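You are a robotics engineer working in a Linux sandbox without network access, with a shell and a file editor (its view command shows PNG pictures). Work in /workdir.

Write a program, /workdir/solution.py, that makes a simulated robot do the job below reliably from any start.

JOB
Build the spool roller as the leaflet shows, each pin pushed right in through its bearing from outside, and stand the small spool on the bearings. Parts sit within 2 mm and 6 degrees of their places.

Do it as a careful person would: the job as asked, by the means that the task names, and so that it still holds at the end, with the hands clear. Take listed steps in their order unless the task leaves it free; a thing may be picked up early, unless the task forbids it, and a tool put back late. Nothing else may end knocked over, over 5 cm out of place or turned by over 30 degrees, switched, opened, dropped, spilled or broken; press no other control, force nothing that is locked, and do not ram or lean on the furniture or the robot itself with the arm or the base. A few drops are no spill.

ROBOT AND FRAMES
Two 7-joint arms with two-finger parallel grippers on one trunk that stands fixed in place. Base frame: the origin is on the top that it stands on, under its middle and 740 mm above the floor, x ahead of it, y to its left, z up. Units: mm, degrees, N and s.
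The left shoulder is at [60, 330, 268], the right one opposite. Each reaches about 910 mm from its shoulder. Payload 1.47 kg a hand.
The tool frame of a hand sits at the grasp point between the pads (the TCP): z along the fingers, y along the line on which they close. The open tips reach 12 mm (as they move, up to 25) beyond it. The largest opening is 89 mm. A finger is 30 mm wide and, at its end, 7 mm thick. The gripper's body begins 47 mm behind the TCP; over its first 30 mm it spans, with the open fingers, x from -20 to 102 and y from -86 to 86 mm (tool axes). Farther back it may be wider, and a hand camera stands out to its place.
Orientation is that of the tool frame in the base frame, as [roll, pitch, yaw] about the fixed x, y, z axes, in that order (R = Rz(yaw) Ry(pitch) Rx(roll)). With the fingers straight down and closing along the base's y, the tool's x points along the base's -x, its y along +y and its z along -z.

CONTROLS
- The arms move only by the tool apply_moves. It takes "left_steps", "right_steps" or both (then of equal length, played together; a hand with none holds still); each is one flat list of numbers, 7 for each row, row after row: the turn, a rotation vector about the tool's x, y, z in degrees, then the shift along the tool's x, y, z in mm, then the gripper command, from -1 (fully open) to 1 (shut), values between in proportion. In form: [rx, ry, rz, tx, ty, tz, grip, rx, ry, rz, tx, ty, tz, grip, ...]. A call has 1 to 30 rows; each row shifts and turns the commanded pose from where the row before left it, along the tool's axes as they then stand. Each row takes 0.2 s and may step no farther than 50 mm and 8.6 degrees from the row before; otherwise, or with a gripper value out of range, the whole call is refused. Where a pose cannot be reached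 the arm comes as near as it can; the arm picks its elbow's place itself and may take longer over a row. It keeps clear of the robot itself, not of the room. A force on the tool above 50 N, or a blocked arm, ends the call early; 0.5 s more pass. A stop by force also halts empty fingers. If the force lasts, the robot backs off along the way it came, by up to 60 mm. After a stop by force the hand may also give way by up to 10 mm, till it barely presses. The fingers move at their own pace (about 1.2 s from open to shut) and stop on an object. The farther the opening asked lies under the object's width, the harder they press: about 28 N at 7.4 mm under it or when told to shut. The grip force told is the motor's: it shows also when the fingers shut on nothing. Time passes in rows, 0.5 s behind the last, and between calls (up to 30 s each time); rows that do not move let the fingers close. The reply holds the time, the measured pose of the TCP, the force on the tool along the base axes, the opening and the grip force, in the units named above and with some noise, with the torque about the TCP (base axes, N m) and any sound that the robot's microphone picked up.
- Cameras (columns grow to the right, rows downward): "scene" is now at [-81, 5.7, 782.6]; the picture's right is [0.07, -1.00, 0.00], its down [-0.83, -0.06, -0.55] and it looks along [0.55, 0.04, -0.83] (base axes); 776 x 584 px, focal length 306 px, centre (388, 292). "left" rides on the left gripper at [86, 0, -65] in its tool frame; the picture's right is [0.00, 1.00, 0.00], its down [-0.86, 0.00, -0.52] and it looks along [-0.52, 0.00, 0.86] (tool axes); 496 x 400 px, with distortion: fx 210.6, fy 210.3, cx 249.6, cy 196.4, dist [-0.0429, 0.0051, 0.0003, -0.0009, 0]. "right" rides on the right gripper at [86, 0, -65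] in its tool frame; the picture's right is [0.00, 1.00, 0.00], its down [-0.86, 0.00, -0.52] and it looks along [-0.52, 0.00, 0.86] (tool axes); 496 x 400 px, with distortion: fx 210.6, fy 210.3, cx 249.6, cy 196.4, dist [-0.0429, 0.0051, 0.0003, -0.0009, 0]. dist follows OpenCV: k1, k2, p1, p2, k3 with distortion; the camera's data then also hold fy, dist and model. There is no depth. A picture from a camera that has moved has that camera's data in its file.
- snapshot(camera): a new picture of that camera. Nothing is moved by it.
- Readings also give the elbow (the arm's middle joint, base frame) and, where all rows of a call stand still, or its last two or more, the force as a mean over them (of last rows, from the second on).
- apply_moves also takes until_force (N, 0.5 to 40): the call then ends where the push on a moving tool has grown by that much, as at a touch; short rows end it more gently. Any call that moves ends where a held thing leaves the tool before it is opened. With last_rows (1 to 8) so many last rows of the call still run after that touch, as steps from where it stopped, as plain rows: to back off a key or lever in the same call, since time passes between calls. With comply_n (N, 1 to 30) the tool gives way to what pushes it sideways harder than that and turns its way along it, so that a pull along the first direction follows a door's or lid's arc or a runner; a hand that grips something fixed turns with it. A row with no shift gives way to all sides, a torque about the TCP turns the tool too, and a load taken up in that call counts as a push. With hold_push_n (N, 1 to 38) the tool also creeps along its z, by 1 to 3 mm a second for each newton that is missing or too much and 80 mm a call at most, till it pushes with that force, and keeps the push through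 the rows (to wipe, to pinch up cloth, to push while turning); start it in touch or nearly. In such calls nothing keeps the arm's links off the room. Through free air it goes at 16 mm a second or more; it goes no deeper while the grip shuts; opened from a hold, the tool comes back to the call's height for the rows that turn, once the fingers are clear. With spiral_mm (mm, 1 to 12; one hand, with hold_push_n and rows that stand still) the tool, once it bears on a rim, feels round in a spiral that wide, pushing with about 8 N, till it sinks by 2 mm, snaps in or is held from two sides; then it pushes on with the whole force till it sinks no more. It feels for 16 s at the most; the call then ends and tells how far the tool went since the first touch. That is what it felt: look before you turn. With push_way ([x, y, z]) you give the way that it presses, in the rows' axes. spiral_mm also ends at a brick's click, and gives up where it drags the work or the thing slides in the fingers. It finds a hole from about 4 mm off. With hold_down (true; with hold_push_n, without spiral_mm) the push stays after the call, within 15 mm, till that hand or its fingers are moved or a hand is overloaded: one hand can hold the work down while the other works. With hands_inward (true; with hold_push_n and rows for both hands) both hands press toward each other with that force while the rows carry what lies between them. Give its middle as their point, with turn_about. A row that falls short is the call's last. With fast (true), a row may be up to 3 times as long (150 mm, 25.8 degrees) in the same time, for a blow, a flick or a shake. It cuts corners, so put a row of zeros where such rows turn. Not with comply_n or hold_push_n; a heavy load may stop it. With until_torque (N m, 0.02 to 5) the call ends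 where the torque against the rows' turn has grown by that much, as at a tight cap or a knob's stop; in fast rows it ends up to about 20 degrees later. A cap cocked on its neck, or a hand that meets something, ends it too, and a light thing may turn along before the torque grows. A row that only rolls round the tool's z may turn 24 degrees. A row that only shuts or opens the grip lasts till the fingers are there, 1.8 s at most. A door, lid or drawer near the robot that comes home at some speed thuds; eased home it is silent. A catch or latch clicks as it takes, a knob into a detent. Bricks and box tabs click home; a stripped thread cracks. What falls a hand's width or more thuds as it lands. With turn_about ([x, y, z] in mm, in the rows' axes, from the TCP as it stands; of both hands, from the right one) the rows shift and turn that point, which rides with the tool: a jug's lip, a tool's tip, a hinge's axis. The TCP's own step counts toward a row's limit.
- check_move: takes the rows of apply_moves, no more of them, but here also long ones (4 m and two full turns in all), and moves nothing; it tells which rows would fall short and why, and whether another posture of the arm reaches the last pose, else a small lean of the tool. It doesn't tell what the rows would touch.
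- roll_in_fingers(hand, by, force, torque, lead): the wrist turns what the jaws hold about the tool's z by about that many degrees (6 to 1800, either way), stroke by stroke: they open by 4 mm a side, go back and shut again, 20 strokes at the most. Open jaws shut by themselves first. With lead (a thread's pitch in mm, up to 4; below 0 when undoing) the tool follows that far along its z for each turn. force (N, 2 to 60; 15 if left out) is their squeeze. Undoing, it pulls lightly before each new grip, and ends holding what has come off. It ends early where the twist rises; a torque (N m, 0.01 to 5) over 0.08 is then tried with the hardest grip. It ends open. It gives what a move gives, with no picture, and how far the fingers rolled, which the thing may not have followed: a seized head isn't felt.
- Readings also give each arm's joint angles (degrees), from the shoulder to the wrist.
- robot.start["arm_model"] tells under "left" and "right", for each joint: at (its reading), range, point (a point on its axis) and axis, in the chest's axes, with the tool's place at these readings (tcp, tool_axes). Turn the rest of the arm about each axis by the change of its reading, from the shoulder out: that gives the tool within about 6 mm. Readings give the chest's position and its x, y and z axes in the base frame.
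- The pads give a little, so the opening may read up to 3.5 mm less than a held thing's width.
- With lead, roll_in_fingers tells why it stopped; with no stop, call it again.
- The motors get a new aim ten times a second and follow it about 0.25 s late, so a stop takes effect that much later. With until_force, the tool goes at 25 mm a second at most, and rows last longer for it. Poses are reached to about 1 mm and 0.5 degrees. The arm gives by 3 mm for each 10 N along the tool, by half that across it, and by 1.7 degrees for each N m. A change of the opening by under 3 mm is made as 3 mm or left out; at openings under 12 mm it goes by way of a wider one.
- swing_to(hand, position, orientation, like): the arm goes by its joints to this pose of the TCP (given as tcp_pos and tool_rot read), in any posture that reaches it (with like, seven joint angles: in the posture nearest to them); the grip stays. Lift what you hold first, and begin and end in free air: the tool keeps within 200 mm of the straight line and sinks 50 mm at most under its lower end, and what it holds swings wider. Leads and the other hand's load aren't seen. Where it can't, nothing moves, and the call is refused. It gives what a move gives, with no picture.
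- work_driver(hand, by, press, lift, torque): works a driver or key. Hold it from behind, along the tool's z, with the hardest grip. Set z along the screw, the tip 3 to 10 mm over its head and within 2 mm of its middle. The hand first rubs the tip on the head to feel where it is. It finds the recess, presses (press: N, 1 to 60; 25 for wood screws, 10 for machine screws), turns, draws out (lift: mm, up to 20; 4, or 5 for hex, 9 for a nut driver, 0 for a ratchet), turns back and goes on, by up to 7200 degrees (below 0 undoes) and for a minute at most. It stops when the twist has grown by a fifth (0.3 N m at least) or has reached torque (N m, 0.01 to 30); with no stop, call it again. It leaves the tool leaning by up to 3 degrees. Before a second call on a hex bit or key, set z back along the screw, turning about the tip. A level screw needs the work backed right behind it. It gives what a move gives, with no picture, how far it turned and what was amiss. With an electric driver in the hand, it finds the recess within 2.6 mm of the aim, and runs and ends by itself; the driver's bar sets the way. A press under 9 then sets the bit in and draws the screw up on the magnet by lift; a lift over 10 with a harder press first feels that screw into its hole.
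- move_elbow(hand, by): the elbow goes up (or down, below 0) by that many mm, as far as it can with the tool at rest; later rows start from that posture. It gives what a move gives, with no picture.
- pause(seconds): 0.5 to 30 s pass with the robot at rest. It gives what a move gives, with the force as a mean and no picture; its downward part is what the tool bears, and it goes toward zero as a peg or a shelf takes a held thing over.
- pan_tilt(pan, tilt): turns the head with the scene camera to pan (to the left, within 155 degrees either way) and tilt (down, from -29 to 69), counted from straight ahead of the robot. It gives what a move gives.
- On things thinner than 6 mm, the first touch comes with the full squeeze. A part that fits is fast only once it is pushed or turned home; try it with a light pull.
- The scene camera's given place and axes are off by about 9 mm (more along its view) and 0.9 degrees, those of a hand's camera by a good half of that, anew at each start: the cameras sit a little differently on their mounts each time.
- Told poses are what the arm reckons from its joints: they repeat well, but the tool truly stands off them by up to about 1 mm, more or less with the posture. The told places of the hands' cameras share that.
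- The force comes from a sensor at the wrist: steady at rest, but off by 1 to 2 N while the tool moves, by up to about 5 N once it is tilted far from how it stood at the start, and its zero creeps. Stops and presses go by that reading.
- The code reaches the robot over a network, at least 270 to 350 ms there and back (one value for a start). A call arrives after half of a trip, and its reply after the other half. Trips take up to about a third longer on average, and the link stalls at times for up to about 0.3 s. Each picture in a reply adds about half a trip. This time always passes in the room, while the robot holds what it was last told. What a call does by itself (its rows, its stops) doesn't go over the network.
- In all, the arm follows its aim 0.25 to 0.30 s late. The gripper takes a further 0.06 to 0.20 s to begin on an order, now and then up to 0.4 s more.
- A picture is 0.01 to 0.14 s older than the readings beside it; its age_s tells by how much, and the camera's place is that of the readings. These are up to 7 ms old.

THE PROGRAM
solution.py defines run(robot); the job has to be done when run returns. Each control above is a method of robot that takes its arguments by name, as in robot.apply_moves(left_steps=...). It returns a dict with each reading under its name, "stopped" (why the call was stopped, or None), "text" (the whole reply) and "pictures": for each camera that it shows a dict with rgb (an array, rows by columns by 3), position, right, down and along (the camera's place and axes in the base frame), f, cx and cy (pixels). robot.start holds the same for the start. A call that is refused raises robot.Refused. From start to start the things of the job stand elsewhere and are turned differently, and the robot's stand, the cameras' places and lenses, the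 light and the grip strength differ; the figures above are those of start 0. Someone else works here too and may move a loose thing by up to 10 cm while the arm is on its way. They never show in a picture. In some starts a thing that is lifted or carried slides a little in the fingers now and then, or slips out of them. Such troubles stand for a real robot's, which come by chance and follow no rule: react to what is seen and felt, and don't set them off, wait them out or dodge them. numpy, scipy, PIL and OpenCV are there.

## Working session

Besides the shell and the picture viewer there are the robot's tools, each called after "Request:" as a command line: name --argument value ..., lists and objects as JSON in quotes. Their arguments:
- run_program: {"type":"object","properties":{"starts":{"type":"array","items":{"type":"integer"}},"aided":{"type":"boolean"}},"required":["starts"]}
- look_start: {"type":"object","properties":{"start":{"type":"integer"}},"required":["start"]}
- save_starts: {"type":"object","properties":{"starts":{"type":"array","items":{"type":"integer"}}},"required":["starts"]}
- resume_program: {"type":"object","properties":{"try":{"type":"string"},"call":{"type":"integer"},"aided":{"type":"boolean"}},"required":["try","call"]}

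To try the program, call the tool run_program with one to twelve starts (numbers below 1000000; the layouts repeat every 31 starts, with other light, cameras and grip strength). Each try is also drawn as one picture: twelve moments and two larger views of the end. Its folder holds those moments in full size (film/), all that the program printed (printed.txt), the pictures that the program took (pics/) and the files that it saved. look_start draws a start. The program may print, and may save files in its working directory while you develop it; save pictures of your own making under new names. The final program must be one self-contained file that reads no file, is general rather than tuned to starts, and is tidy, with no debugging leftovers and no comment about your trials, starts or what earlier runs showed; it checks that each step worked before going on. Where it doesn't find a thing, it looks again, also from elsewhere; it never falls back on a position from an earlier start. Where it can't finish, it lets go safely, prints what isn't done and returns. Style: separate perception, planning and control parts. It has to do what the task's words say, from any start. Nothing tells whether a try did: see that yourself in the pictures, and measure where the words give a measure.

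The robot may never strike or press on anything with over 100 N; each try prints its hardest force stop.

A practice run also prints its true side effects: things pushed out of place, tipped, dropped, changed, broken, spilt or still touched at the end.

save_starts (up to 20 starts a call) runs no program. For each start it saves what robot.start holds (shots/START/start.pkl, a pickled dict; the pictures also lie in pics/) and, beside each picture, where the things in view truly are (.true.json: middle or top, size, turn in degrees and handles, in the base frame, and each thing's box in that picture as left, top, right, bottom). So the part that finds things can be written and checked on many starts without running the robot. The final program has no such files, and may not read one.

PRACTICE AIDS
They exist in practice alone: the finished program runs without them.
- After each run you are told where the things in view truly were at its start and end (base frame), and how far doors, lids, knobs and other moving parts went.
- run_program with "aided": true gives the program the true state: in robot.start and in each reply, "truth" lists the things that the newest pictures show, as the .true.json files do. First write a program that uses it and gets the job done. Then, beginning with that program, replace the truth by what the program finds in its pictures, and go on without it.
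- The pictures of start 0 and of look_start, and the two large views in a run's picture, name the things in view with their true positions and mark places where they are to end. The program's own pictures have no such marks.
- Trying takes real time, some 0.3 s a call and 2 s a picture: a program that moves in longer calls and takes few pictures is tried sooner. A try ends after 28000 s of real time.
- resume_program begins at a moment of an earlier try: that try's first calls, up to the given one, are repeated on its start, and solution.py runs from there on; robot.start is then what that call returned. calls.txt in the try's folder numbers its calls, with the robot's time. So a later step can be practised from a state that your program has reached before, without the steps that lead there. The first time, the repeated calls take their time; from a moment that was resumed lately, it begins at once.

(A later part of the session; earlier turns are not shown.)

```bash
cd /workdir && cat src/a_geometry.py src/b_models.py src/c_picture.py
```

```text
"""Builds the spool roller: four bearings into the forks, four pins through them, the spool on top.

Parts of this file: geometry, part models, perception, planning, control, the job.
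Lengths are mm, angles degrees, forces N; a pose is a 4 x 4 matrix in the robot's base frame.
"""
import itertools
from collections import Counter, namedtuple
from contextlib import contextmanager, suppress
from functools import cached_property

import cv2
import numpy as np
from numpy.linalg import inv, norm
from scipy.spatial.transform import Rotation


# ======================================================================================
# Geometry
# ======================================================================================

def frame(position=(0, 0, 0), rotation=None):
    pose = np.eye(4)
    pose[:3, 3] = position
    if rotation is not None:
        pose[:3, :3] = rotation
    return pose


def shift(x=0.0, y=0.0, z=0.0):
    return frame((x, y, z))


def turn(axis, angle):
    return frame(rotation=Rotation.from_euler(axis, angle, degrees=True).as_matrix())


def twist(six):
    """The pose given by a shift and a rotation vector."""
    return frame(six[:3], Rotation.from_rotvec(six[3:], degrees=True).as_matrix())


def rotation_vector(pose):
    return Rotation.from_matrix(pose[:3, :3]).as_rotvec(degrees=True)


def upright(x, y, yaw, z=0.0):
    return shift(x, y, z) @ turn('z', yaw)


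def heading(pose):
    return float(np.degrees(np.arctan2(pose[1, 0], pose[0, 0])))


def wrap(angle, period=360.0):
    return (angle + period / 2) % period - period / 2


def moved(pose, points):
    return np.asarray(points, float) @ pose[:3, :3].T + pose[:3, 3]


def apart(a, b):
    """How far two poses stand from each other."""
    return float(norm(a[:3, 3] - b[:3, 3]))


def unit(vectors):
    return vectors / np.maximum(norm(vectors, axis=-1, keepdims=True), 1e-9)


FINGERS_DOWN = turn('x', 180)


class Shape:
    """A union of convex solids, with the edges by which it is recognised in a picture."""

    def __init__(self):
        self.normals, self.offsets, self.first_plane = np.zeros((0, 3)), np.zeros(0), []
        self.edges, self.corners = np.zeros((0, 4, 3)), []

    def loft(self, a, b, edges='abs'):
        """Adds the solid between two rings; edges picks those of ring a, ring b and the sides."""
        middle = (a.mean(0) + b.mean(0)) / 2
        next_a, next_b = np.roll(a, -1, 0), np.roll(b, -1, 0)

        def outward(normal, point):
            return unit(normal) * np.sign(((point - middle) * normal).sum(-1, keepdims=True))

        sides = outward(np.cross(next_b - a, b - next_a), (a + b) / 2)
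        cap_a = outward(np.cross(a - a.mean(0), next_a - a.mean(0)).sum(0), a[0])
        cap_b = outward(np.cross(b - b.mean(0), next_b - b.mean(0)).sum(0), b[0])
        self.first_plane.append(len(self.normals))
        self.normals = np.vstack([self.normals, cap_a, cap_b, sides])
        self.offsets = np.r_[self.offsets, cap_a @ a[0], cap_b @ b[0], (sides * a).sum(1)]
        self.corners.append(np.vstack([a, b]))
        kinds = {'a': (a, next_a, cap_a, sides), 'b': (b, next_b, cap_b, sides),
                 's': (a, b, np.roll(sides, 1, 0), sides)}
        for kind in edges:
            self.edges = np.vstack([self.edges, np.stack(np.broadcast_arrays(*kinds[kind]), 1)])
        return self

    def prism(self, outline, axis, start, end, edges='abs', mirror=(1, 1, 1)):
        return self.loft(ring(outline, axis, start) * mirror, ring(outline, axis, end) * mirror, edges)

    def box(self, xs, ys, zs, edges='abs'):
        return self.prism(rectangle(xs, ys), 2, zs[0], zs[1], edges)

    def mark(self, loop, normal):
        """Adds a closed line on a face, such as the rim of a hole."""
        line = np.broadcast_arrays(loop, np.roll(loop, -1, 0), np.array(normal, float), np.zeros(3))
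        self.edges = np.vstack([self.edges, np.stack(line, 1)])
        return self

    def wire(self, count):
        """Points along all edges."""
        return np.linspace(self.edges[:, 0], self.edges[:, 1], count).reshape(-1, 3)

    def lowest(self, pose):
        return float(moved(pose, np.vstack(self.corners))[:, 2].min())

    def hides(self, eye, points):
        """Which points the shape hides from the eye."""
        rate = (points - eye) @ self.normals.T
        reach = (self.offsets - 0.12 - self.normals @ eye) / np.where(abs(rate) < 1e-9, 1e-9, rate)
        enter = np.maximum.reduceat(np.where(rate < 0, reach, -1e9), self.first_plane, axis=1)
        leave = np.minimum.reduceat(np.where(rate >= 0, reach, 1e9), self.first_plane, axis=1)
        return ((enter < leave) & (enter < 1) & (leave > 0)).any(1)

    def edge_points(self, eye, spacing, outline_only=False):
        """Points on the edges that the eye sees, and the edges' directions there."""
        a, b, face0, face1 = self.edges.transpose(1, 0, 2)
        front0, front1 = ((eye - a) * face0).sum(1) > 0, ((eye - a) * face1).sum(1) > 0
        crease = front0 & front1 & ((face0 * face1).sum(1) < 0.8)
        used = np.flatnonzero((front0 != front1) | crease)
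        counts = np.maximum(1, np.round(norm(b - a, axis=1)[used] / spacing)).astype(int)
        index = np.repeat(used, counts)
        share = np.concatenate([[]] + [(np.arange(n) + 0.5) / n for n in counts])
        points = a[index] + share[:, None] * (b - a)[index]
        outward = (face0 + face1)[index]
        if outline_only:
            sight = unit(points - eye)
            aside = unit(outward - sight * (outward * sight).sum(1, keepdims=True))
            seen = ~self.hides(eye, eye + 3 * (points + 0.5 * aside - eye))
        else:
            seen = ~self.hides(eye, points + 0.25 * outward)
        return points[seen], unit(b - a)[index][seen]


def arc(x, y, radius, start, end, count):
    angles = np.radians(np.linspace(start, end, count))
    return list(zip(x + radius * np.cos(angles), y + radius * np.sin(angles)))


def circle(x, y, radius, count, phase=0.0):
    return arc(x, y, radius, phase, phase + 360 - 360 / count, count)


def rectangle(xs, ys):
    return [(xs[0], ys[0]), (xs[1], ys[0]), (xs[1], ys[1]), (xs[0], ys[1])]


def ring(outline, axis, level):
    """A flat outline set at a level along an axis."""
    return np.insert(np.array(outline, float), axis, level, axis=1)


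# ======================================================================================
# Part models
# ======================================================================================
# Roller base: origin on the table under its middle, x along its length, y along the pins.
FORK_X, SLOT_Y, FORK_FACE_Y = 40.0, 21.0, 33.0
PLATE_TOP, AXLE_Z, CHEEK_TOP, TAB_TOP = 9.0, 26.0, 33.8, 44.0
FORKS = list(itertools.product((-1, 1), (-1, 1)))
# Bearing: origin in its middle, y along its axis.
BEARING_RADIUS, BEARING_WIDTH, BEARING_REST_Z = 11.0, 7.0, 21.0
# Pin: origin on its axis where head and shaft meet, x toward the tip.
HEAD_LENGTH, HEAD_WIDTH, SHAFT_LENGTH, SHAFT_WIDTH, PIN_REST_Z = 14.0, 15.0, 24.0, 7.6, 11.5
# Spool: origin in its middle, y along its axis.
SPOOL_RADIUS, SPOOL_WIDTH, SPOOL_REST_Z = 70.0, 46.0, 75.5
SPOOL_SEATED_Z = AXLE_Z + np.sqrt((SPOOL_RADIUS + BEARING_RADIUS) ** 2 - FORK_X ** 2)
# Parts tray: origin on the table under its middle, x along the rows, y toward the bearings' pockets.
TRAY_FLOOR, TRAY_RIM = 4.0, 9.0
POCKETS = [shift(x, 50, BEARING_REST_Z) for x in (84, 28, -28, -84)]
RESTS = [upright(x, -40, 90 * np.sign(x), PIN_REST_Z) for x in (84, 28, -28, -84)]
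# Gripper, in the tool frame.
FULL_OPENING, FINGER_HALF_WIDTH, PAD_REACH = 89.0, 15.0, 23.5
CAMERA_MOUNT = frame((86, 0, -65), Rotation.from_euler('xyz', (-31.15, 0, 90), degrees=True).as_matrix())


def base_shape():
    plate = [point for k, (sx, sy) in enumerate(((1, 1), (-1, 1), (-1, -1), (1, -1)))
             for point in arc(sx * 62.8, sy * 30.8, 12.2, 90 * k, 90 * k + 90, 6)]
    shape = Shape().prism(plate, 2, 6.2, 7.0, 'b')
    cheek = ([(27.2, 7), (52.85, 7)] + arc(48.85, CHEEK_TOP - 4, 4, 0, 90, 5)
             + arc(31.2, CHEEK_TOP - 4, 4, 90, 180, 5))
    for sx, sy in FORKS:
        mirror = (sx, sy, 1)
        shape.prism(cheek, 1, 9, 17, mirror=mirror).prism(cheek, 1, 25.1, 32.9, mirror=mirror)
        shape.prism(rectangle((27.2, 52.85), (7, 22.9)), 1, 16.5, 25.6, 's', mirror)
    tab = [(24.6, 7), (31.05, 7), (31.05, TAB_TOP), (28.8, TAB_TOP), (24.6, 36.2)]
    for sy in (-1, 1):
        shape.prism(tab, 0, -12, 12, mirror=(1, sy, 1))
    return shape


def bearing_shape():
    shape = Shape().prism(circle(0, 0, BEARING_RADIUS, 32), 1, -BEARING_WIDTH / 2, BEARING_WIDTH / 2)
    for side, seal_rim in itertools.product((-1, 1), (6.0, 9.6)):
        shape.mark(ring(circle(0, 0, seal_rim, 24), 1, side * BEARING_WIDTH / 2), (0, side, 0))
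    return shape


def pocketed_bearing_shape():
    shape = bearing_shape()
    for side in (-1, 1):
        shape.box((-13, 13), (side * 4, side * 7), (TRAY_FLOOR - BEARING_REST_Z, -3.3), 'b')
        shape.box((side * 11.5, side * 14.5), (-4, 4), (TRAY_FLOOR - BEARING_REST_Z, -3.3), 'b')
    return shape


def pin_shape():
    shaft = circle(0, 0, SHAFT_WIDTH / 2, 24)
    shape = Shape().prism(circle(0, 0, 8.0, 8, 22.5), 0, 0.2 - HEAD_LENGTH, 0)
    shape.prism(shaft, 0, -0.5, SHAFT_LENGTH - 2.35, 'bs')
    return shape.loft(ring(shaft, 0, SHAFT_LENGTH - 2.35), ring(circle(0, 0, 2, 24), 0, SHAFT_LENGTH), 'bs')


def spool_shape():
    shape = Shape().prism(circle(0, 0, 58.4, 48), 1, -18.7, 18.7)
    for side in (-1, 1):
        shape.prism(circle(0, 0, SPOOL_RADIUS, 60), 1, side * 19, side * SPOOL_WIDTH / 2)
    return shape


def tray_shape():
    shape = Shape().box((-130, 130), (-100, 100), (0, TRAY_FLOOR), '')
    for side in (-1, 1):
        shape.box((-130, 130), (side * 96, side * 100), (0, TRAY_RIM), 'ab')
        shape.box((side * 126, side * 130), (-100, 100), (0, TRAY_RIM), 'ab')
    return shape.mark(ring(rectangle((-125.8, 125.8), (-95.8, 95.8)), 2, TRAY_FLOOR), (0, 0, 1))


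def leaflet_shape():
    shape = Shape().prism([(-96.5, 0), (-92, 0), (55, 263), (52, 265)], 0, -210, 210)
    shape.box((-210, 210), (-94, 96.5), (0, 2), 'b')
    for x in (-140, 140):
        shape.prism([(-93, 0), (96, 0), (15, 235)], 0, x - 1, x + 1, '')
    return shape


def tip_reach(opening):
    """How far the finger tips reach beyond the TCP; they swing on links as they open."""
    return -31.3 + float(np.sqrt(54.85 ** 2 - (opening / 2 - 8.9) ** 2))


def finger_shape(opening):
    inner, tip, shape = opening / 2 + 0.2, tip_reach(opening), Shape()
    for side in (-1, 1):
        shape.box((-14.75, 14.75), (side * inner, side * (inner + 7)), (tip - 32, tip), 'bs')
        shape.box((-7.8, 7.8), (side * (inner + 6), side * (inner + 13.6)), (tip - 32, tip - 10.4), 'bs')
    return shape


def gripper_screen(opening, margin):
    """All of the gripper that stands in its own camera's view, grown by a margin."""
    inner, tip, shape = opening / 2 - margin, tip_reach(opening) + margin, Shape()
    for side in (-1, 1):
        shape.box((-15 - margin, 15 + margin), (side * inner, side * (inner + 7 + 2 * margin)), (-60, tip))
        shape.box((-8 - margin, 8 + margin), (side * inner, side * (inner + 14 + 2 * margin)), (-60, tip - 10))
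    links = [(side * (inner + out), z) for side, order in ((1, 1), (-1, -1))
             for out, z in ((20, tip - 38), (50, -44), (50, -62))[::order]]
    return shape.prism(links, 0, -16, 16).box((-40, 40), (-52, 52), (-62, -43))


BASE, BEARING, PIN, SPOOL = base_shape(), bearing_shape(), pin_shape(), spool_shape()
TRAY, LEAFLET, POCKETED_BEARING = tray_shape(), leaflet_shape(), pocketed_bearing_shape()


def bearing_seat(fork):
    """A bearing's place in a fork, in the base's frame."""
    return shift(fork[0] * FORK_X, fork[1] * SLOT_Y, AXLE_Z)


def pin_seat(fork):
    """A pin's place in a fork, in the base's frame."""
    return upright(fork[0] * FORK_X, fork[1] * FORK_FACE_Y, -90 * fork[1], AXLE_Z)


# ======================================================================================
# Perception: pictures and model fitting
# ======================================================================================

WOOD_TINT = (0.15, 0.32)


def before_camera(corners, near=15.0):
    """The corners of that part of a convex solid which lies in front of the camera."""
    if corners[:, 2].min() > near:
        return corners
    front, behind = corners[corners[:, 2] > near][:, None], corners[corners[:, 2] <= near]
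    cuts = front + (behind - front) * (front[..., 2:] - near) / (front[..., 2:] - behind[:, 2:])
    return np.vstack([front[:, 0], cuts.reshape(-1, 3)])


class Picture:
    """A picture with its camera's pose; of a hand camera also with the tool's pose and opening."""

    def __init__(self, data, tool=None, opening=None, mount=None, load=None):
        self.rgb, self.tool, self.opening, self.load = data['rgb'], tool, opening, load
        self.smooth = cv2.GaussianBlur(self.rgb.astype(np.float32), (0, 0), 0.6)
        self.size = np.array(self.rgb.shape[1::-1])
        self.focal = np.array([data['f'], data.get('fy', data['f'])])
        self.centre = np.array([data['cx'], data['cy']]) - 0.5
        self.lens = np.array(data.get('dist', np.zeros(5)), float)
        if tool is None:
            self.pose = frame(data['position'], np.array([data['right'], data['down'], data['along']]).T)
        else:
            self.pose = tool @ mount

    def pixels(self, points):
        """Where points given in the camera's frame show."""
        x, y = np.moveaxis(points[..., :2] / np.maximum(points[..., 2:], 1.0), -1, 0)
        k1, k2, p1, p2, k3 = self.lens
        r2 = x * x + y * y
        near = np.minimum(r2, 4.0)
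        gain = 1 + near * (k1 + near * (k2 + near * k3))
        bent = np.stack([x * gain + 2 * p1 * x * y + p2 * (r2 + 2 * x * x),
                         y * gain + 2 * p2 * x * y + p1 * (r2 + 2 * y * y)], -1)
        return np.clip(bent * self.focal + self.centre, -5000, 5000)

    def project(self, points):
        return self.pixels(moved(inv(self.pose), points))

    def on_level(self, pixels, z):
        """The points at height z that show at these pixels."""
        flat = ((np.asarray(pixels, float) - self.centre) / self.focal).reshape(-1, 1, 2)
        flat = cv2.undistortPoints(flat, np.eye(3), self.lens).reshape(-1, 2)
        rays = np.c_[flat, np.ones(len(flat))] @ self.pose[:3, :3].T
        return self.pose[:3, 3] + rays * ((z - self.pose[2, 3]) / np.minimum(rays[:, 2:], -1e-3))

    def holds(self, pixels, border=4):
        return ((pixels >= border) & (pixels < self.size - 1 - border)).all(-1)

    def sample(self, image, pixels, smooth=cv2.INTER_LINEAR):
        return cv2.remap(image, pixels.astype(np.float32), None, smooth, borderMode=cv2.BORDER_REPLICATE)

    def silhouette(self, shape, pose):
        mask, view = np.zeros(self.rgb.shape[:2], np.uint8), inv(self.pose) @ pose
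        solids = [before_camera(moved(view, solid)) for solid in shape.corners]
        corners = np.round(self.pixels(np.vstack(solids)) * 8).astype(np.int32)
        for solid in np.split(corners, np.cumsum([len(solid) for solid in solids[:-1]], dtype=int)):
            if len(solid):
                cv2.fillConvexPoly(mask, cv2.convexHull(solid), 1, shift=3)
        return mask.view(bool)

    def screens(self, margin=1.5):
        """What of the hand and its load stands in the view, as (shape, pose) pairs."""
        if self.tool is None:
            return []
        load = [] if self.load is None else [(self.load[0], self.tool @ self.load[1])]
        return [(gripper_screen(self.opening, margin), self.tool)] + load

    def free_of(self, screens=()):
        """The pixels that neither the hand nor these (shape, pose) pairs cover."""
        mask = np.ones(self.rgb.shape[:2], bool)
        for screen in self.screens() + list(screens):
            mask &= ~self.silhouette(*screen)
        return mask

    @cached_property
    def colours(self):
        """Masks of the colours that matter, judged against the table's wood to undo a colour cast."""
        red, green, blue = np.moveaxis(np.log(self.smooth + 8), 2, 0)
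        redness, yellowness, light = red - green, green - blue, self.smooth.max(2)
        wood = (redness > -0.02) & (redness < 0.3) & (yellowness > 0.18) & (yellowness < 0.6) & (light > 70)
        glaring = (light > 215) & (redness > 0.17) & (redness > 0.7 * yellowness) | (light > 250) & (redness > 0.25)
        orange = ((redness > 0.34) | glaring) & (yellowness > 0.18) & (light > 65)
        if wood.sum() > 2000:
            redness = redness + np.clip(WOOD_TINT[0] - np.median(redness[wood]), -0.05, 0.05)
            yellowness = yellowness + np.clip(WOOD_TINT[1] - np.median(yellowness[wood]), -0.05, 0.05)
            light = light / np.median(light[wood])
        else:
            light = light / 180
        return {'teal': (redness < -0.28) & (abs(yellowness) < 0.35),
                'orange': orange,
                'purple': (yellowness < -0.35) & (redness > 0.1) & (blue > red),
                'grey': (yellowness < 0.085) & (yellowness > -0.3) & (abs(redness) < 0.2) & (light > 0.3),
                'cream': (yellowness >= 0.085) & (yellowness <= 0.2) & (abs(redness) < 0.2) & (light > 0.3),
                'black': (light < 0.36) & (redness > -0.25),
                'wood': (abs(redness - 0.14) < 0.18) & (yellowness > 0.2) & (light > 0.3) & ~orange}

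    @cached_property
    def brightness(self):
        return np.log(cv2.GaussianBlur(self.rgb.max(2).astype(np.float32), (0, 0), 0.4) + 15)

    @cached_property
    def orangeness(self):
        return cv2.GaussianBlur(self.colours['orange'].astype(np.float32), (0, 0), 0.8)

    def mask(self, names):
        return np.any([self.colours[name] for name in names.split()], 0)

    def find_edges(self, pixels, normals, reach):
        """Along each normal, the offset to the likeliest edge, and that edge's strength."""
        offsets = np.arange(-reach - 1, reach + 1.01, 0.5)
        lines = pixels[:, None] + offsets[None, :, None] * normals[:, None]
        along = normals[:, None, ::-1] * (-1, 1)
        profile = sum(self.sample(self.smooth, lines + k * along, cv2.INTER_CUBIC) for k in (-1, 0, 1)) / 3
        slope, offsets = norm(profile[:, 2:] - profile[:, :-2], axis=2), offsets[1:-1]
        peak = (slope[:, 1:-1] >= slope[:, 2:]) & (slope[:, 1:-1] > slope[:, :-2])
        merit = peak * np.sqrt(slope[:, 1:-1]) * np.exp(-(offsets[1:-1] / reach) ** 2)
        rows, best = np.arange(len(pixels)), merit.argmax(1) + 1
        before, top, after = slope[rows, best - 1], slope[rows, best], slope[rows, best + 1]
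        fine = 0.25 * (before - after) / np.minimum(before - 2 * top + after, -1e-6)
        return offsets[best] + fine, top * (merit.max(1) > 0)


class Sighting:
    """A shape in a picture; place gives its pose in the camera's frame from the fitted values."""

    def __init__(self, picture, shape, place, screens=(), spacing=1.0, outline_only=False):
        self.picture, self.shape, self.place = picture, shape, place
        self.screens, self.spacing, self.outline_only = screens, spacing, outline_only
        self.expected, self.support = 0, 0.0

    def match(self, values, reach):
        """Pairs the shape's visible edge points with edges of the picture."""
        picture, pose = self.picture, self.place(values)
        points, ways = self.shape.edge_points(inv(pose)[:3, 3], self.spacing, self.outline_only)
        pixels = picture.pixels(moved(pose, points))
        normals = unit(picture.pixels(moved(pose, points + 0.1 * ways)) - pixels)[:, ::-1] * (1, -1)
        seen = picture.holds(pixels)
        for screen, screen_pose in self.screens:
            camera = inv(screen_pose) @ picture.pose
            seen &= ~screen.hides(camera[:3, 3], moved(camera @ pose, points))
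        self.points, self.normals, self.expected = points[seen], normals[seen], int(seen.sum())
        self.targets, self.weights = pixels[seen], np.zeros(self.expected)
        if self.expected:
            offsets, strength = picture.find_edges(self.targets, self.normals, reach)
            self.targets = self.targets + offsets[:, None] * self.normals
            self.weights = np.minimum(strength / 20, 1) * (strength > 4)

    def misfit(self, values):
        pixels = self.picture.pixels(moved(self.place(values), self.points))
        return ((pixels - self.targets) * self.normals).sum(1)


def fit_edges(sightings, spread, reaches):
    """The values, around zero with the given spread, that lay the shapes on the pictures' edges."""
    spread = np.array(spread, float)
    free, values = np.flatnonzero(spread), np.zeros(len(spread))
    prior = 0.5 / spread[free] ** 2

    def misfit(at):
        return np.concatenate([sighting.misfit(at) for sighting in sightings])

    for reach in reaches:
        for sighting in sightings:
            sighting.match(values, reach)
        weights, error = np.concatenate([s.weights for s in sightings]), misfit(values)
        slopes = np.stack([misfit(values + 0.01 * np.eye(len(values))[k]) - error for k in free], 1) / 0.01
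        step = np.zeros(len(free))
        for _ in range(10):
            trust = weights / (1 + ((error + slopes @ step) / max(0.35, reach / 4)) ** 2) ** 1.5
            step = -np.linalg.solve(slopes.T @ (slopes * trust[:, None]) + np.diag(prior),
                                    slopes.T @ (trust * error) + prior * values[free])
        values[free] += step
    for sighting in sightings:
        on_edge = (abs(sighting.misfit(values)) < 0.8) & (sighting.weights > 0)
        sighting.support = on_edge.sum() / max(sighting.expected, 1)
    return values


def fit_pose(picture, shape, guess, spread, reaches, screens=None, spacing=1.0):
    """A shape's pose near a guess, and the share of its edges that the picture bears out."""
    start = inv(picture.pose) @ guess
    sighting = Sighting(picture, shape, lambda v: start @ twist(v),
                        picture.screens() if screens is None else screens, spacing)
    pose = guess @ twist(fit_edges([sighting], spread, reaches))
    return pose, (sighting.support if sighting.expected >= 25 else 0.0)
```

```bash
cd /workdir && cat src/d_find.py
```

```text
# ======================================================================================
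# Perception: finding the things
# ======================================================================================

class Overlay:
    """Rates how well a shape's silhouette covers one mask and is surrounded by another."""

    def __init__(self, picture, shape, inside, outside):
        self.picture, self.shape = picture, shape
        self.weights = inside.astype(np.float32) - (outside & ~inside)

    def sums(self, pose):
        """Weight and area of the silhouette, and of a band around it."""
        body = self.picture.silhouette(self.shape, pose).view(np.uint8)
        left, top, width, height = cv2.boundingRect(body)
        band = max(2, round(np.sqrt(width * height) / 18))
        window = np.s_[max(top - band, 0):top + height + band, max(left - band, 0):left + width + band]
        body, weights = body[window], self.weights[window]
        around = cv2.dilate(body, np.ones((2 * band + 1,) * 2, np.uint8)) - body
        known = abs(weights)
        return [float((values * area).sum()) for area in (body, around) for values in (weights, known)]

    def score(self, pose):
        body, _, around, _ = self.sums(pose)
        return body - 1.5 * around

    def match(self, pose):
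        """1 where the silhouette is filled and stands out all round, 0 where it doesn't stand out."""
        body, body_area, around, around_area = self.sums(pose)
        return (body / (body_area + 10) - around / (around_area + 10)) / 2

    def slide(self, pose, step, radius):
        """Slides and turns the shape on the table, in ever finer steps, to where it scores best."""
        best, finest = self.score(pose), step / 12
        for _ in range(60):
            centre, angle = shift(*pose[:3, 3]), np.degrees(step / radius)
            tried = [shift(step * x, step * y) @ pose for x, y in ((1, 0), (-1, 0), (0, 1), (0, -1))]
            tried += [centre @ turn('z', way * angle) @ inv(centre) @ pose for way in (1, -1)]
            scores = [self.score(other) for other in tried]
            if max(scores) > best:
                best, pose = max(scores), tried[int(np.argmax(scores))]
            elif step > finest:
                step /= 2
            else:
                break
        return pose

    def search(self, seeds, step, radius, keep):
        """The best pose that grows out of the likeliest seeds, or None."""
        seeds = sorted(seeds, key=self.match, reverse=True)[:keep]
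        return max((self.slide(seed, step, radius) for seed in seeds), key=self.match, default=None)


def spots(picture, mask, z, pitch):
    """Places on a grid over the table, at height z, that show inside a mask."""
    xs, ys = np.meshgrid(np.arange(0, 900, pitch), np.arange(-700, 700, pitch))
    points = np.c_[xs.ravel(), ys.ravel(), np.full(xs.size, z)]
    pixels = picture.project(points).round().astype(int)
    shown = picture.holds(pixels, 0) & (moved(inv(picture.pose), points)[:, 2] > 20)
    return points[shown][mask[pixels[shown, 1], pixels[shown, 0]], :2]


def table_top(picture):
    """The part of a picture that the table's wood spans."""
    wood = cv2.morphologyEx(picture.colours['wood'].view(np.uint8), cv2.MORPH_OPEN, np.ones((15, 15), np.uint8))
    if not wood.any():
        return wood.view(bool)
    return cv2.fillConvexPoly(wood, cv2.convexHull(cv2.findNonZero(wood)), 1).view(bool)


class Kind:
    """How a large thing on the table is told: its shape and size, its colours, and those around it."""

    def __init__(self, shape, radius, own, around, marker=None, levels=(0.0,), period=180):
        self.shape, self.radius, self.levels, self.period = shape, radius, levels, period
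        self.own, self.around, self.marker = own, around, marker or own

    def overlay(self, picture, free):
        return Overlay(picture, self.shape, picture.mask(self.own) & free, picture.mask(self.around) & free)

    def search(self, picture, free):
        """Looks all over the free part of a picture; gives a rough pose and how well it matches."""
        overlay, marks = self.overlay(picture, free), picture.mask(self.marker) & free & table_top(picture)
        z = self.levels[0]
        seeds = [upright(x, y, yaw, z) for x, y in spots(picture, marks, 1.5 * z + 5, self.radius / 5)
                 for yaw in range(0, self.period, 20)]
        pose = overlay.search(seeds, self.radius / 6, self.radius, 12)
        return pose, (0.0 if pose is None else overlay.match(pose))

    def measure(self, picture, rough, screens=()):
        """The exact pose near a rough one, or None where the picture doesn't bear it out."""
        overlay, seeds = self.overlay(picture, picture.free_of(screens)), []
        for z in self.levels:
            level = upright(*rough[:2, 3], heading(rough), z)
            slid = overlay.slide(level, self.radius / 8, self.radius)
            seeds += [(level, 5), (slid, 5), (slid, 2)] + [(slid @ shift(x, y), 4) for x, y in circle(0, 0, 3.5, 6)]
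        fits = [fit_pose(picture, self.shape, seed, (5, 5, 1, 0.3, 0.3, 3), (reach, min(reach, 3), 2, 2, 1.5),
                         picture.screens() + list(screens), self.radius / 50) for seed, reach in seeds]
        pose, support = max(fits, key=lambda fit: fit[1] + overlay.match(fit[0]))
        LOG(self, support, overlay.match(pose), pose)
        return pose if support > 0.55 and overlay.match(pose) > 0.5 else None

    def locate(self, picture, near, screens=()):
        """The exact pose, looked for near the last one and then all over the picture; or None."""
        pose = None if near is None else self.measure(picture, near, screens)
        if pose is None:
            rough, match = self.search(picture, picture.free_of(screens))
            pose = self.measure(picture, rough, screens) if match > 0.5 else None
        if pose is not None and near is not None and abs(wrap(heading(pose) - heading(near))) > self.period / 2:
            pose = pose @ turn('z', 180)
        return pose


BASE_KIND = Kind(BASE, 75, 'teal', 'wood cream grey')
TRAY_KIND = Kind(TRAY, 150, 'grey orange black', 'wood cream', marker='grey')
SPOOL_KIND = Kind(SPOOL, 60, 'purple black', 'wood cream grey', marker='purple',
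                  levels=(SPOOL_REST_Z, SPOOL_RADIUS, SPOOL_SEATED_Z))
LEAFLET_KIND = Kind(LEAFLET, 220, 'grey cream black teal purple', 'wood', period=360)


def camera_mount(pictures):
    """Where a hand's camera truly sits, told by two views of the open fingers that agree; or None."""
    fits = []
    for picture in pictures:
        fingers = Sighting(picture, finger_shape(picture.opening), lambda v: inv(twist(v) @ CAMERA_MOUNT),
                           outline_only=True)
        values = fit_edges([fingers], (6, 6, 6, 0.6, 0.6, 0.6), (20, 16, 12, 8, 5, 3, 2, 1.5))
        LOG('mount', fingers.support, values)
        if fingers.support > 0.68:
            fits.append(values)
    agreed = [(a + b) / 2 for a, b in itertools.combinations(fits, 2) if abs(a - b).max() < 0.5]
    return twist(np.mean(agreed, 0)) @ CAMERA_MOUNT if agreed else None


def table_outline(picture):
    """The table's outline in the base frame, from the wood that shows near the robot."""
    wood = cv2.morphologyEx(picture.colours['wood'].view(np.uint8), cv2.MORPH_OPEN, np.ones((9, 9), np.uint8))
    places = picture.on_level(np.argwhere(wood)[::5, ::-1], 0)[:, :2] if wood.any() else np.zeros((0, 2))
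    places = places[norm(places, axis=1) < 1000]
    return cv2.convexHull(places.astype(np.float32))[:, 0] if len(places) > 100 else None


def pins_side_down(picture, tray):
    """The tray's pose, turned so that the pins lie on its -y side."""
    orange = np.argwhere(picture.colours['orange'] & picture.silhouette(TRAY, tray))[:, ::-1]
    side = moved(inv(tray), picture.on_level(orange, PIN_REST_Z))[:, 1].mean() if len(orange) else 0
    return tray @ turn('z', 180) if side > 0 else tray


# ======================================================================================
# Perception: the bearings and the pins
# ======================================================================================

def bearing_likeness(picture, centres, axes):
    """How much a black seal between two steel rings shows on the near face of each supposed bearing."""
    sight = unit(picture.pose[:3, 3] - centres)
    facing, across = (sight * axes).sum(1, keepdims=True), unit(np.cross(axes, sight))
    faces = centres + axes * np.sign(facing) * BEARING_WIDTH / 2
    spokes = np.array(circle(0, 0, 1, 12)) @ np.stack([across, np.cross(axes, across)], 1)
    inner, seal, outer = (picture.sample(picture.brightness, picture.project(faces[:, None] + radius * spokes))
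                          for radius in (5.0, 7.8, 10.6))
    contrast = np.clip(inner - seal, -0.3, 0.6) + np.clip(outer - seal, -0.3, 0.6)
    return contrast.mean(1) / 1.2 * np.minimum(2.5 * abs(facing[:, 0]), 1)


def pin_likeness(picture, centres, axes):
    """How well orange fills the outline of each supposed pin, and ends there."""
    sight = unit(picture.pose[:3, 3] - centres)
    facing, across = abs((sight * axes).sum(1))[:, None, None], unit(np.cross(axes, sight))[:, None]
    onward = np.cross(sight[:, None], across)
    stations = np.array([(along, side * radius) for side in (-1, 1) for along, radius in
                         ((-12, 7.7), (-7, 7.7), (-2, 7.7), (8, 3.8), (14, 3.8), (20, 3.8))])[:, :, None]
    ends = np.array(2 * [(-HEAD_LENGTH, -7.7), (SHAFT_LENGTH, 1)])[:, :, None]

    def orange(gap):
        flanks = stations[:, 0] * axes[:, None] + (stations[:, 1] + gap * np.sign(stations[:, 1])) * across
        tips = ends[:, 0] * axes[:, None] + (ends[:, 1] * facing + gap * np.sign(ends[:, 1])) * onward
        points = centres[:, None] + np.concatenate([flanks, tips], 1)
        return picture.sample(picture.orangeness, picture.project(points)).mean(1)

    return orange(-1.7) - orange(1.7)


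def seal_marks(picture):
    """Narrow dark lines."""
    return cv2.morphologyEx(picture.brightness, cv2.MORPH_BLACKHAT, np.ones((7, 7))) * ~picture.mask('teal orange')


class SmallPart:
    """How a pin or a bearing is told in any attitude.

    Its state is x, y, z and the azimuth and elevation of its axis; axis turns the x axis onto that one."""

    def __init__(self, name, shape, axis, marks, likeness, least_likeness):
        self.name, self.shape, self.axis = name, shape, axis
        self.marks, self.likeness, self.least_likeness = marks, likeness, least_likeness

    def pose(self, state):
        x, y, z, azimuth, elevation = state
        return upright(x, y, azimuth, z) @ turn('y', -elevation) @ self.axis

    def rate(self, pictures, states, shunned):
        azimuth, elevation = np.radians(states[:, 3:].T)
        axes = np.c_[np.cos(elevation) * np.cos(azimuth), np.cos(elevation) * np.sin(azimuth), np.sin(elevation)]
        scores = np.mean([self.likeness(picture, states[:, :3], axes) for picture in pictures], 0)
        for pose in shunned:
            scores[norm(states[:, :3] - pose[:3, 3], axis=1) < 7] = 0
        return scores

    def search(self, pictures, middle, spread, count, shunned=()):
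        """The likeliest state around a given one, away from some poses; and how like the part it looks."""
        random, spread = np.random.default_rng(0), np.array(spread, float)
        states = middle + spread * random.uniform(-1, 1, (count, 5))
        for scale in 1, 0.7, 0.5, 0.3, 0.2, 0.1:
            scores = self.rate(pictures, states, shunned)
            best = states[np.argsort(-scores)[:round(2 + 50 * scale)]]
            steps = scale * np.minimum(spread, (2.5, 2.5, 3, 20, 20)) * random.normal(size=(15, len(best), 5))
            states = np.vstack([best, *np.clip(best + steps, middle - 1.3 * spread, middle + 1.3 * spread)])
        x, y, z, azimuth, elevation = best[0]
        if abs(elevation) > 90:
            azimuth, elevation = azimuth + 180, wrap(180 - elevation)
        return np.array([x, y, z, azimuth, elevation]), float(scores.max())

    def refine(self, pictures, state, spread, screens=()):
        """The state nearby that lays the part's edges on those of the pictures, and the share that fits."""
        sightings = [Sighting(picture, self.shape, lambda v, view=inv(picture.pose): view @ self.pose(state + v),
                              picture.screens() + list(screens), 0.7) for picture in pictures]
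        return state + fit_edges(sightings, spread, (3, 2, 1.5)), np.mean([s.support for s in sightings])

    def suspects(self, picture, free, shunned):
        """Where a wide picture may show such a part, as (likeness, place) pairs."""
        for pose in shunned:
            free = free & ~cv2.dilate(picture.silhouette(self.shape, pose).view(np.uint8), np.ones((7, 7))).view(bool)
        marks = cv2.GaussianBlur(self.marks(picture) * free, (0, 0), 4)
        peaks = np.argwhere((marks == cv2.dilate(marks, np.ones((15, 15)))) & (marks > 0.12))[:, ::-1]
        places = picture.on_level(peaks, 13) if len(peaks) else np.zeros((0, 3))
        return [(self.search([picture], np.r_[place, 0, 0], (10, 10, 8, 180, 90), 3000, shunned)[1], place)
                for place in places if norm(place - picture.pose[:3, 3]) < 330]

    def measure(self, pictures, place, bench):
        """The state of the stray part near a place, from pictures taken round it; or None."""
        rough, likeness = self.search(pictures, np.r_[place[:2], 21, 0, 0], (14, 14, 15, 180, 90), 30000,
                                      bench.placed(self))
        state, support = self.refine(pictures, rough, (1.5, 1.5, 1.5, 4, 4), [(BASE, bench.base)])
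        LOG('stray', likeness, support, rough, state)
        if likeness < self.least_likeness or support < 0.45:
            return None
        state[4] = next((level for level, within in ((0, 4), (90, 10), (-90, 10)) if abs(state[4] - level) < within),
                        state[4])
        floor, *_, top = bench.floor_at(state[:3])
        if abs(state[4]) == 90:
            state[3] = heading(floor)
        gap = self.shape.lowest(self.pose(state)) - top
        state[2] -= gap if gap < 1.5 else 0
        return state


BEARINGS = SmallPart('bearing', BEARING, turn('z', -90), seal_marks, bearing_likeness, 0.4)
PINS = SmallPart('pin', PIN, np.eye(4), lambda picture: picture.orangeness, pin_likeness, 0.65)


def pocketed_bearing(picture, pose):
    """The pose of a pocket's bearing where its black seal shows; or None."""
    light, face = picture.smooth.mean(2), np.sign((inv(pose) @ picture.pose)[1, 3]) * BEARING_WIDTH / 2
    seal = ring(arc(0, 0, 7.8, 15, 165, 11), 1, face)
    shifts = np.array(list(itertools.product(range(-3, 4), range(-5, 6), [0])))
    dark = picture.sample(light, picture.project(moved(pose, seal + shifts[:, None]))).mean(1).min()
    floor = ring(circle(0, 0, 27, 16), 2, TRAY_FLOOR - BEARING_REST_Z)
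    share = dark / np.median(picture.sample(light, picture.project(moved(pose, floor[None]))))
    LOG('pocket', share)
    return pose if share < 0.44 else None


def measure_pocketed_bearing(picture, rough):
    """A bearing's exact pose across its pocket, seen along the row; or None."""
    fits = [fit_pose(picture, POCKETED_BEARING, rough @ shift(y=y), (1, 2, 0, 0, 0, 1), (3, 2, 1.5), spacing=0.7)
            for y in np.arange(-4.5, 5, 1.5)]
    pose, support = max(fits, key=lambda fit: fit[1])
    LOG('bearing', support, inv(rough) @ pose)
    return rough @ shift(y=(inv(rough) @ pose)[1, 3]) if support > 0.5 else None


def racked_pin(picture, rough):
    """The pose of the pin that lies on its rest; or None."""
    state, likeness = PINS.search([picture], np.r_[rough[:3, 3], heading(rough), 0], (5, 5, 0, 6, 0), 500)
    state, support = PINS.refine([picture], state, (2, 2, 0, 3, 0))
    LOG('racked pin', likeness, support, inv(rough) @ PINS.pose(state))
    return PINS.pose(state) if likeness > 0.6 and support > 0.5 else None


def measure_held_pin(picture, held):
    """The pin's pose in the tool frame, anew where its two ends show that it has slid."""
    pose = picture.tool @ held
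    head, tip = picture.project(moved(pose, [(-HEAD_LENGTH, 0, 0), (SHAFT_LENGTH, 0, 0)]))
    way, steps = unit(tip - head), np.arange(-30, norm(tip - head) + 20, 0.25)
    lines = head + steps[:, None] * way + np.array([-1.5, 0, 1.5])[:, None, None] * way[::-1] * (1, -1)
    profile = picture.sample(picture.smooth, lines).mean(0)
    orange = np.log((profile[:, 0] + 8) / (profile[:, 1] + 8)) > 0.36
    slope = norm(np.roll(profile, 2, 0) - np.roll(profile, -2, 0), axis=1)
    middle, ends = np.searchsorted(steps, norm(tip - head) / 2), []
    for side in (-1, 1):
        run = int(np.argmin(orange[middle::side]))
        near_end = np.clip(middle + side * np.arange(run - 24, run + 8), 0, len(steps) - 1)
        ends.append(steps[near_end[slope[near_end].argmax()]])
    slides = np.array([shift(z=z) for z in np.arange(-10, 10, 0.25)])[:, None] @ [
        turn('y', pitch) for pitch in np.arange(-25, 25, 0.5)]
    slides = slides.reshape(-1, 4, 4)
    tried = pose @ slides
    spans = (picture.project(np.vstack(PIN.corners) @ tried[:, :3, :3].swapaxes(1, 2) + tried[:, None, :3, 3])
             - head) @ way
    misfit = norm(np.c_[spans.min(1), spans.max(1)] - ends, axis=1)
    slide = slides[misfit.argmin()]
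    LOG('held pin', misfit.min(), slide, moved(slide, (SHAFT_LENGTH, 0, 0))[2])
    slid = abs(moved(slide, (SHAFT_LENGTH, 0, 0))[2]) > 2.2 or norm(rotation_vector(slide)) > 4
    return held @ slide if slid and orange[middle] and misfit.min() < 2 else held


def measure_spool(picture, guess, held):
    """The pose of the spool near a guess, in the fingers or free of them; or None."""
    spread = (3, 0.5, 3, 1, 0, 1) if held else (3, 3, 3, 3, 0, 3)
    pose, support = fit_pose(picture, SPOOL, guess, spread, (8, 5, 3, 2, 1.5), picture.screens()[:1], 1.5)
    LOG('spool fit', held, support, inv(guess) @ pose)
    return pose if support > 0.55 else None


def has_bearing(picture, base, fork):
    """Whether a steel rim shows in a fork's slot, with nothing lying across the cheeks."""
    def share(names, points):
        pixels = picture.project(moved(base @ bearing_seat(fork), points[None]))
        return picture.sample(picture.mask(names).astype(np.float32), pixels).mean()

    rim = np.vstack([ring(arc(0, 0, BEARING_RADIUS, 60, 120, 9), 1, y) for y in (-1.5, 0, 1.5)])
    cheeks = [ring([(x, y) for x in range(-8, 9, 2)], 2, CHEEK_TOP - AXLE_Z) for y in (-8.5, 8.5)]
    LOG('teal in slot', fork, share('teal black', rim), min(share('teal', top) for top in cheeks))
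    return share('teal black', rim) < 0.5 < min(share('teal', top) for top in cheeks)


def pin_standout(picture, base, fork):
    """How far a fork's pin has still to go, or None where there is no pin."""
    seat, orange = base @ pin_seat(fork), picture.colours['orange'].astype(np.float32)
    along = np.arange(0, 45, 0.25)
    lines = np.array([[(-x, y, z) for x in along] for y, z in arc(0, 0, HEAD_WIDTH / 2, 50, 130, 5)])
    shown = picture.sample(orange, picture.project(moved(seat, lines))).mean(0) > 0.5
    if shown.sum() < 4 * 8:
        return None
    rough = seat @ shift(HEAD_LENGTH - along[shown].max())
    pose, support = fit_pose(picture, PIN, rough, (1, 0.3, 0.3, 8, 1, 1), (2, 1.5, 1.5),
                             picture.screens() + [(BASE, base)], 0.7)
    LOG('standout', fork, along[shown].max() - HEAD_LENGTH, support, inv(seat) @ pose)
    return float(-(inv(seat) @ pose)[0, 3]) if support > 0.42 else None


# ======================================================================================
# Perception: what is known of the bench
# ======================================================================================

class Bench:
    """What is known of the things on the table; a pose is None until the thing has been seen."""

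    KINDS = {'leaflet': LEAFLET_KIND, 'base': BASE_KIND, 'spool': SPOOL_KIND, 'tray': TRAY_KIND}

    def __init__(self):
        self.leaflet = self.base = self.spool = self.spool_tray = self.tray = self.outline = None
        self.unsure = set(self.KINDS)    # the things that have to be looked for
        self.bearings = set()    # the forks that have their bearing
        self.pins = {}           # for each fork with a pin, how far that has still to go
        self.stock = {BEARINGS: {}, PINS: {}}    # the poses of the parts on the tray, by their place in the row
        self.misses = Counter()  # how often a part could not be taken from its place on the tray
        self.lost_at = None      # where a part last left the fingers

    def missing(self):
        return [name for name in self.KINDS if name in self.unsure]

    def survey(self, picture, names):
        """Looks for the named things in a picture of the scene camera."""
        free = picture.free_of()
        for name, kind in self.KINDS.items():
            if name in names:
                pose, match = kind.search(picture, free)
                LOG(name, match, pose)
                if match > 0.5:
                    setattr(self, name, pins_side_down(picture, pose) if name == 'tray' else pose)
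                    self.unsure.discard(name)
            if name not in self.unsure:
                free &= ~picture.silhouette(kind.shape, getattr(self, name))
        if self.spool is not None and self.spool_tray is None:
            self.spool_tray = shift(z=-self.spool[2, 3]) @ self.spool
        if self.outline is None:
            self.outline = table_outline(picture)

    def correct(self, error):
        """Takes out the shift by which the scene camera is off."""
        for name in ('leaflet', 'spool', 'spool_tray', 'tray'):
            setattr(self, name, shift(*error) @ getattr(self, name))
        if self.outline is not None:
            self.outline = self.outline + np.float32(error)

    def see_base(self, picture):
        """Measures the base in a hand's picture; tells how far it is from where it was thought, or None."""
        base = BASE_KIND.locate(picture, self.base, [(LEAFLET, self.leaflet), (SPOOL, self.spool)])
        if base is None:
            self.unsure.add('base')
            return None
        surprise, self.base = apart(base, self.base) + abs(wrap(heading(base) - heading(self.base))), base
        return surprise

    def see_forks(self, pictures):
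        """Reads the forks' state off pictures from above, with the base's +y side taken to the left."""
        if abs(heading(self.base)) > 90:
            self.base = self.base @ turn('z', 180)
        views = list(itertools.product(pictures, FORKS))
        self.bearings = {fork for picture, fork in views if has_bearing(picture, self.base, fork)}
        standouts = [(fork, pin_standout(picture, self.base, fork)) for picture, fork in views]
        self.pins = {fork: standout for fork, standout in standouts if standout is not None}

    def see_stock(self, picture):
        """Reads off which parts are in their places on the tray; one that was missed twice counts as a stray."""
        for part, places, found in (BEARINGS, POCKETS, pocketed_bearing), (PINS, RESTS, racked_pin):
            poses = {k: found(picture, self.tray @ place) for k, place in enumerate(places) if self.misses[part, k] < 2}
            self.stock[part] = {k: pose for k, pose in poses.items() if pose is not None}

    def placed(self, part):
        """The poses of those bearings or pins that are in the roller or in their places on the tray."""
        seats = ([bearing_seat(fork) for fork in self.bearings] if part is BEARINGS else
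                 [pin_seat(fork) @ shift(-standout) for fork, standout in self.pins.items()])
        return [self.base @ seat for seat in seats] + list(self.stock[part].values())

    def suspects(self, part, picture):
        """The places on the table where a wide picture may show a stray part."""
        free = picture.free_of([(LEAFLET, self.leaflet), (SPOOL, self.spool)])
        return [(likeness, place) for likeness, place in part.suspects(picture, free, self.placed(part))
                if likeness > 0.25 and self.inside_table(place[None])[0] > -25]

    def floors(self):
        """The flat things that a small part may lie on, as pose, half length, half width and top."""
        flats = ((self.base, 75, 43, PLATE_TOP), (self.tray, 130, 100, TRAY_FLOOR),
                 (self.spool_tray, 100, 80, TRAY_FLOOR), (np.eye(4), 2000, 2000, 0.0))
        return [flat for flat in flats if flat[0] is not None]

    def floor_at(self, place):
        return next(flat for flat in self.floors() if (abs(moved(inv(flat[0]), place)[:2]) < flat[1:3]).all())

    def inside_table(self, places):
        """How far places lie inside the table's edge."""
        if self.outline is None:
            return np.full(len(places), 1000.0)
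        return np.array([cv2.pointPolygonTest(self.outline, (float(x), float(y)), True) for x, y in places[:, :2]])
```

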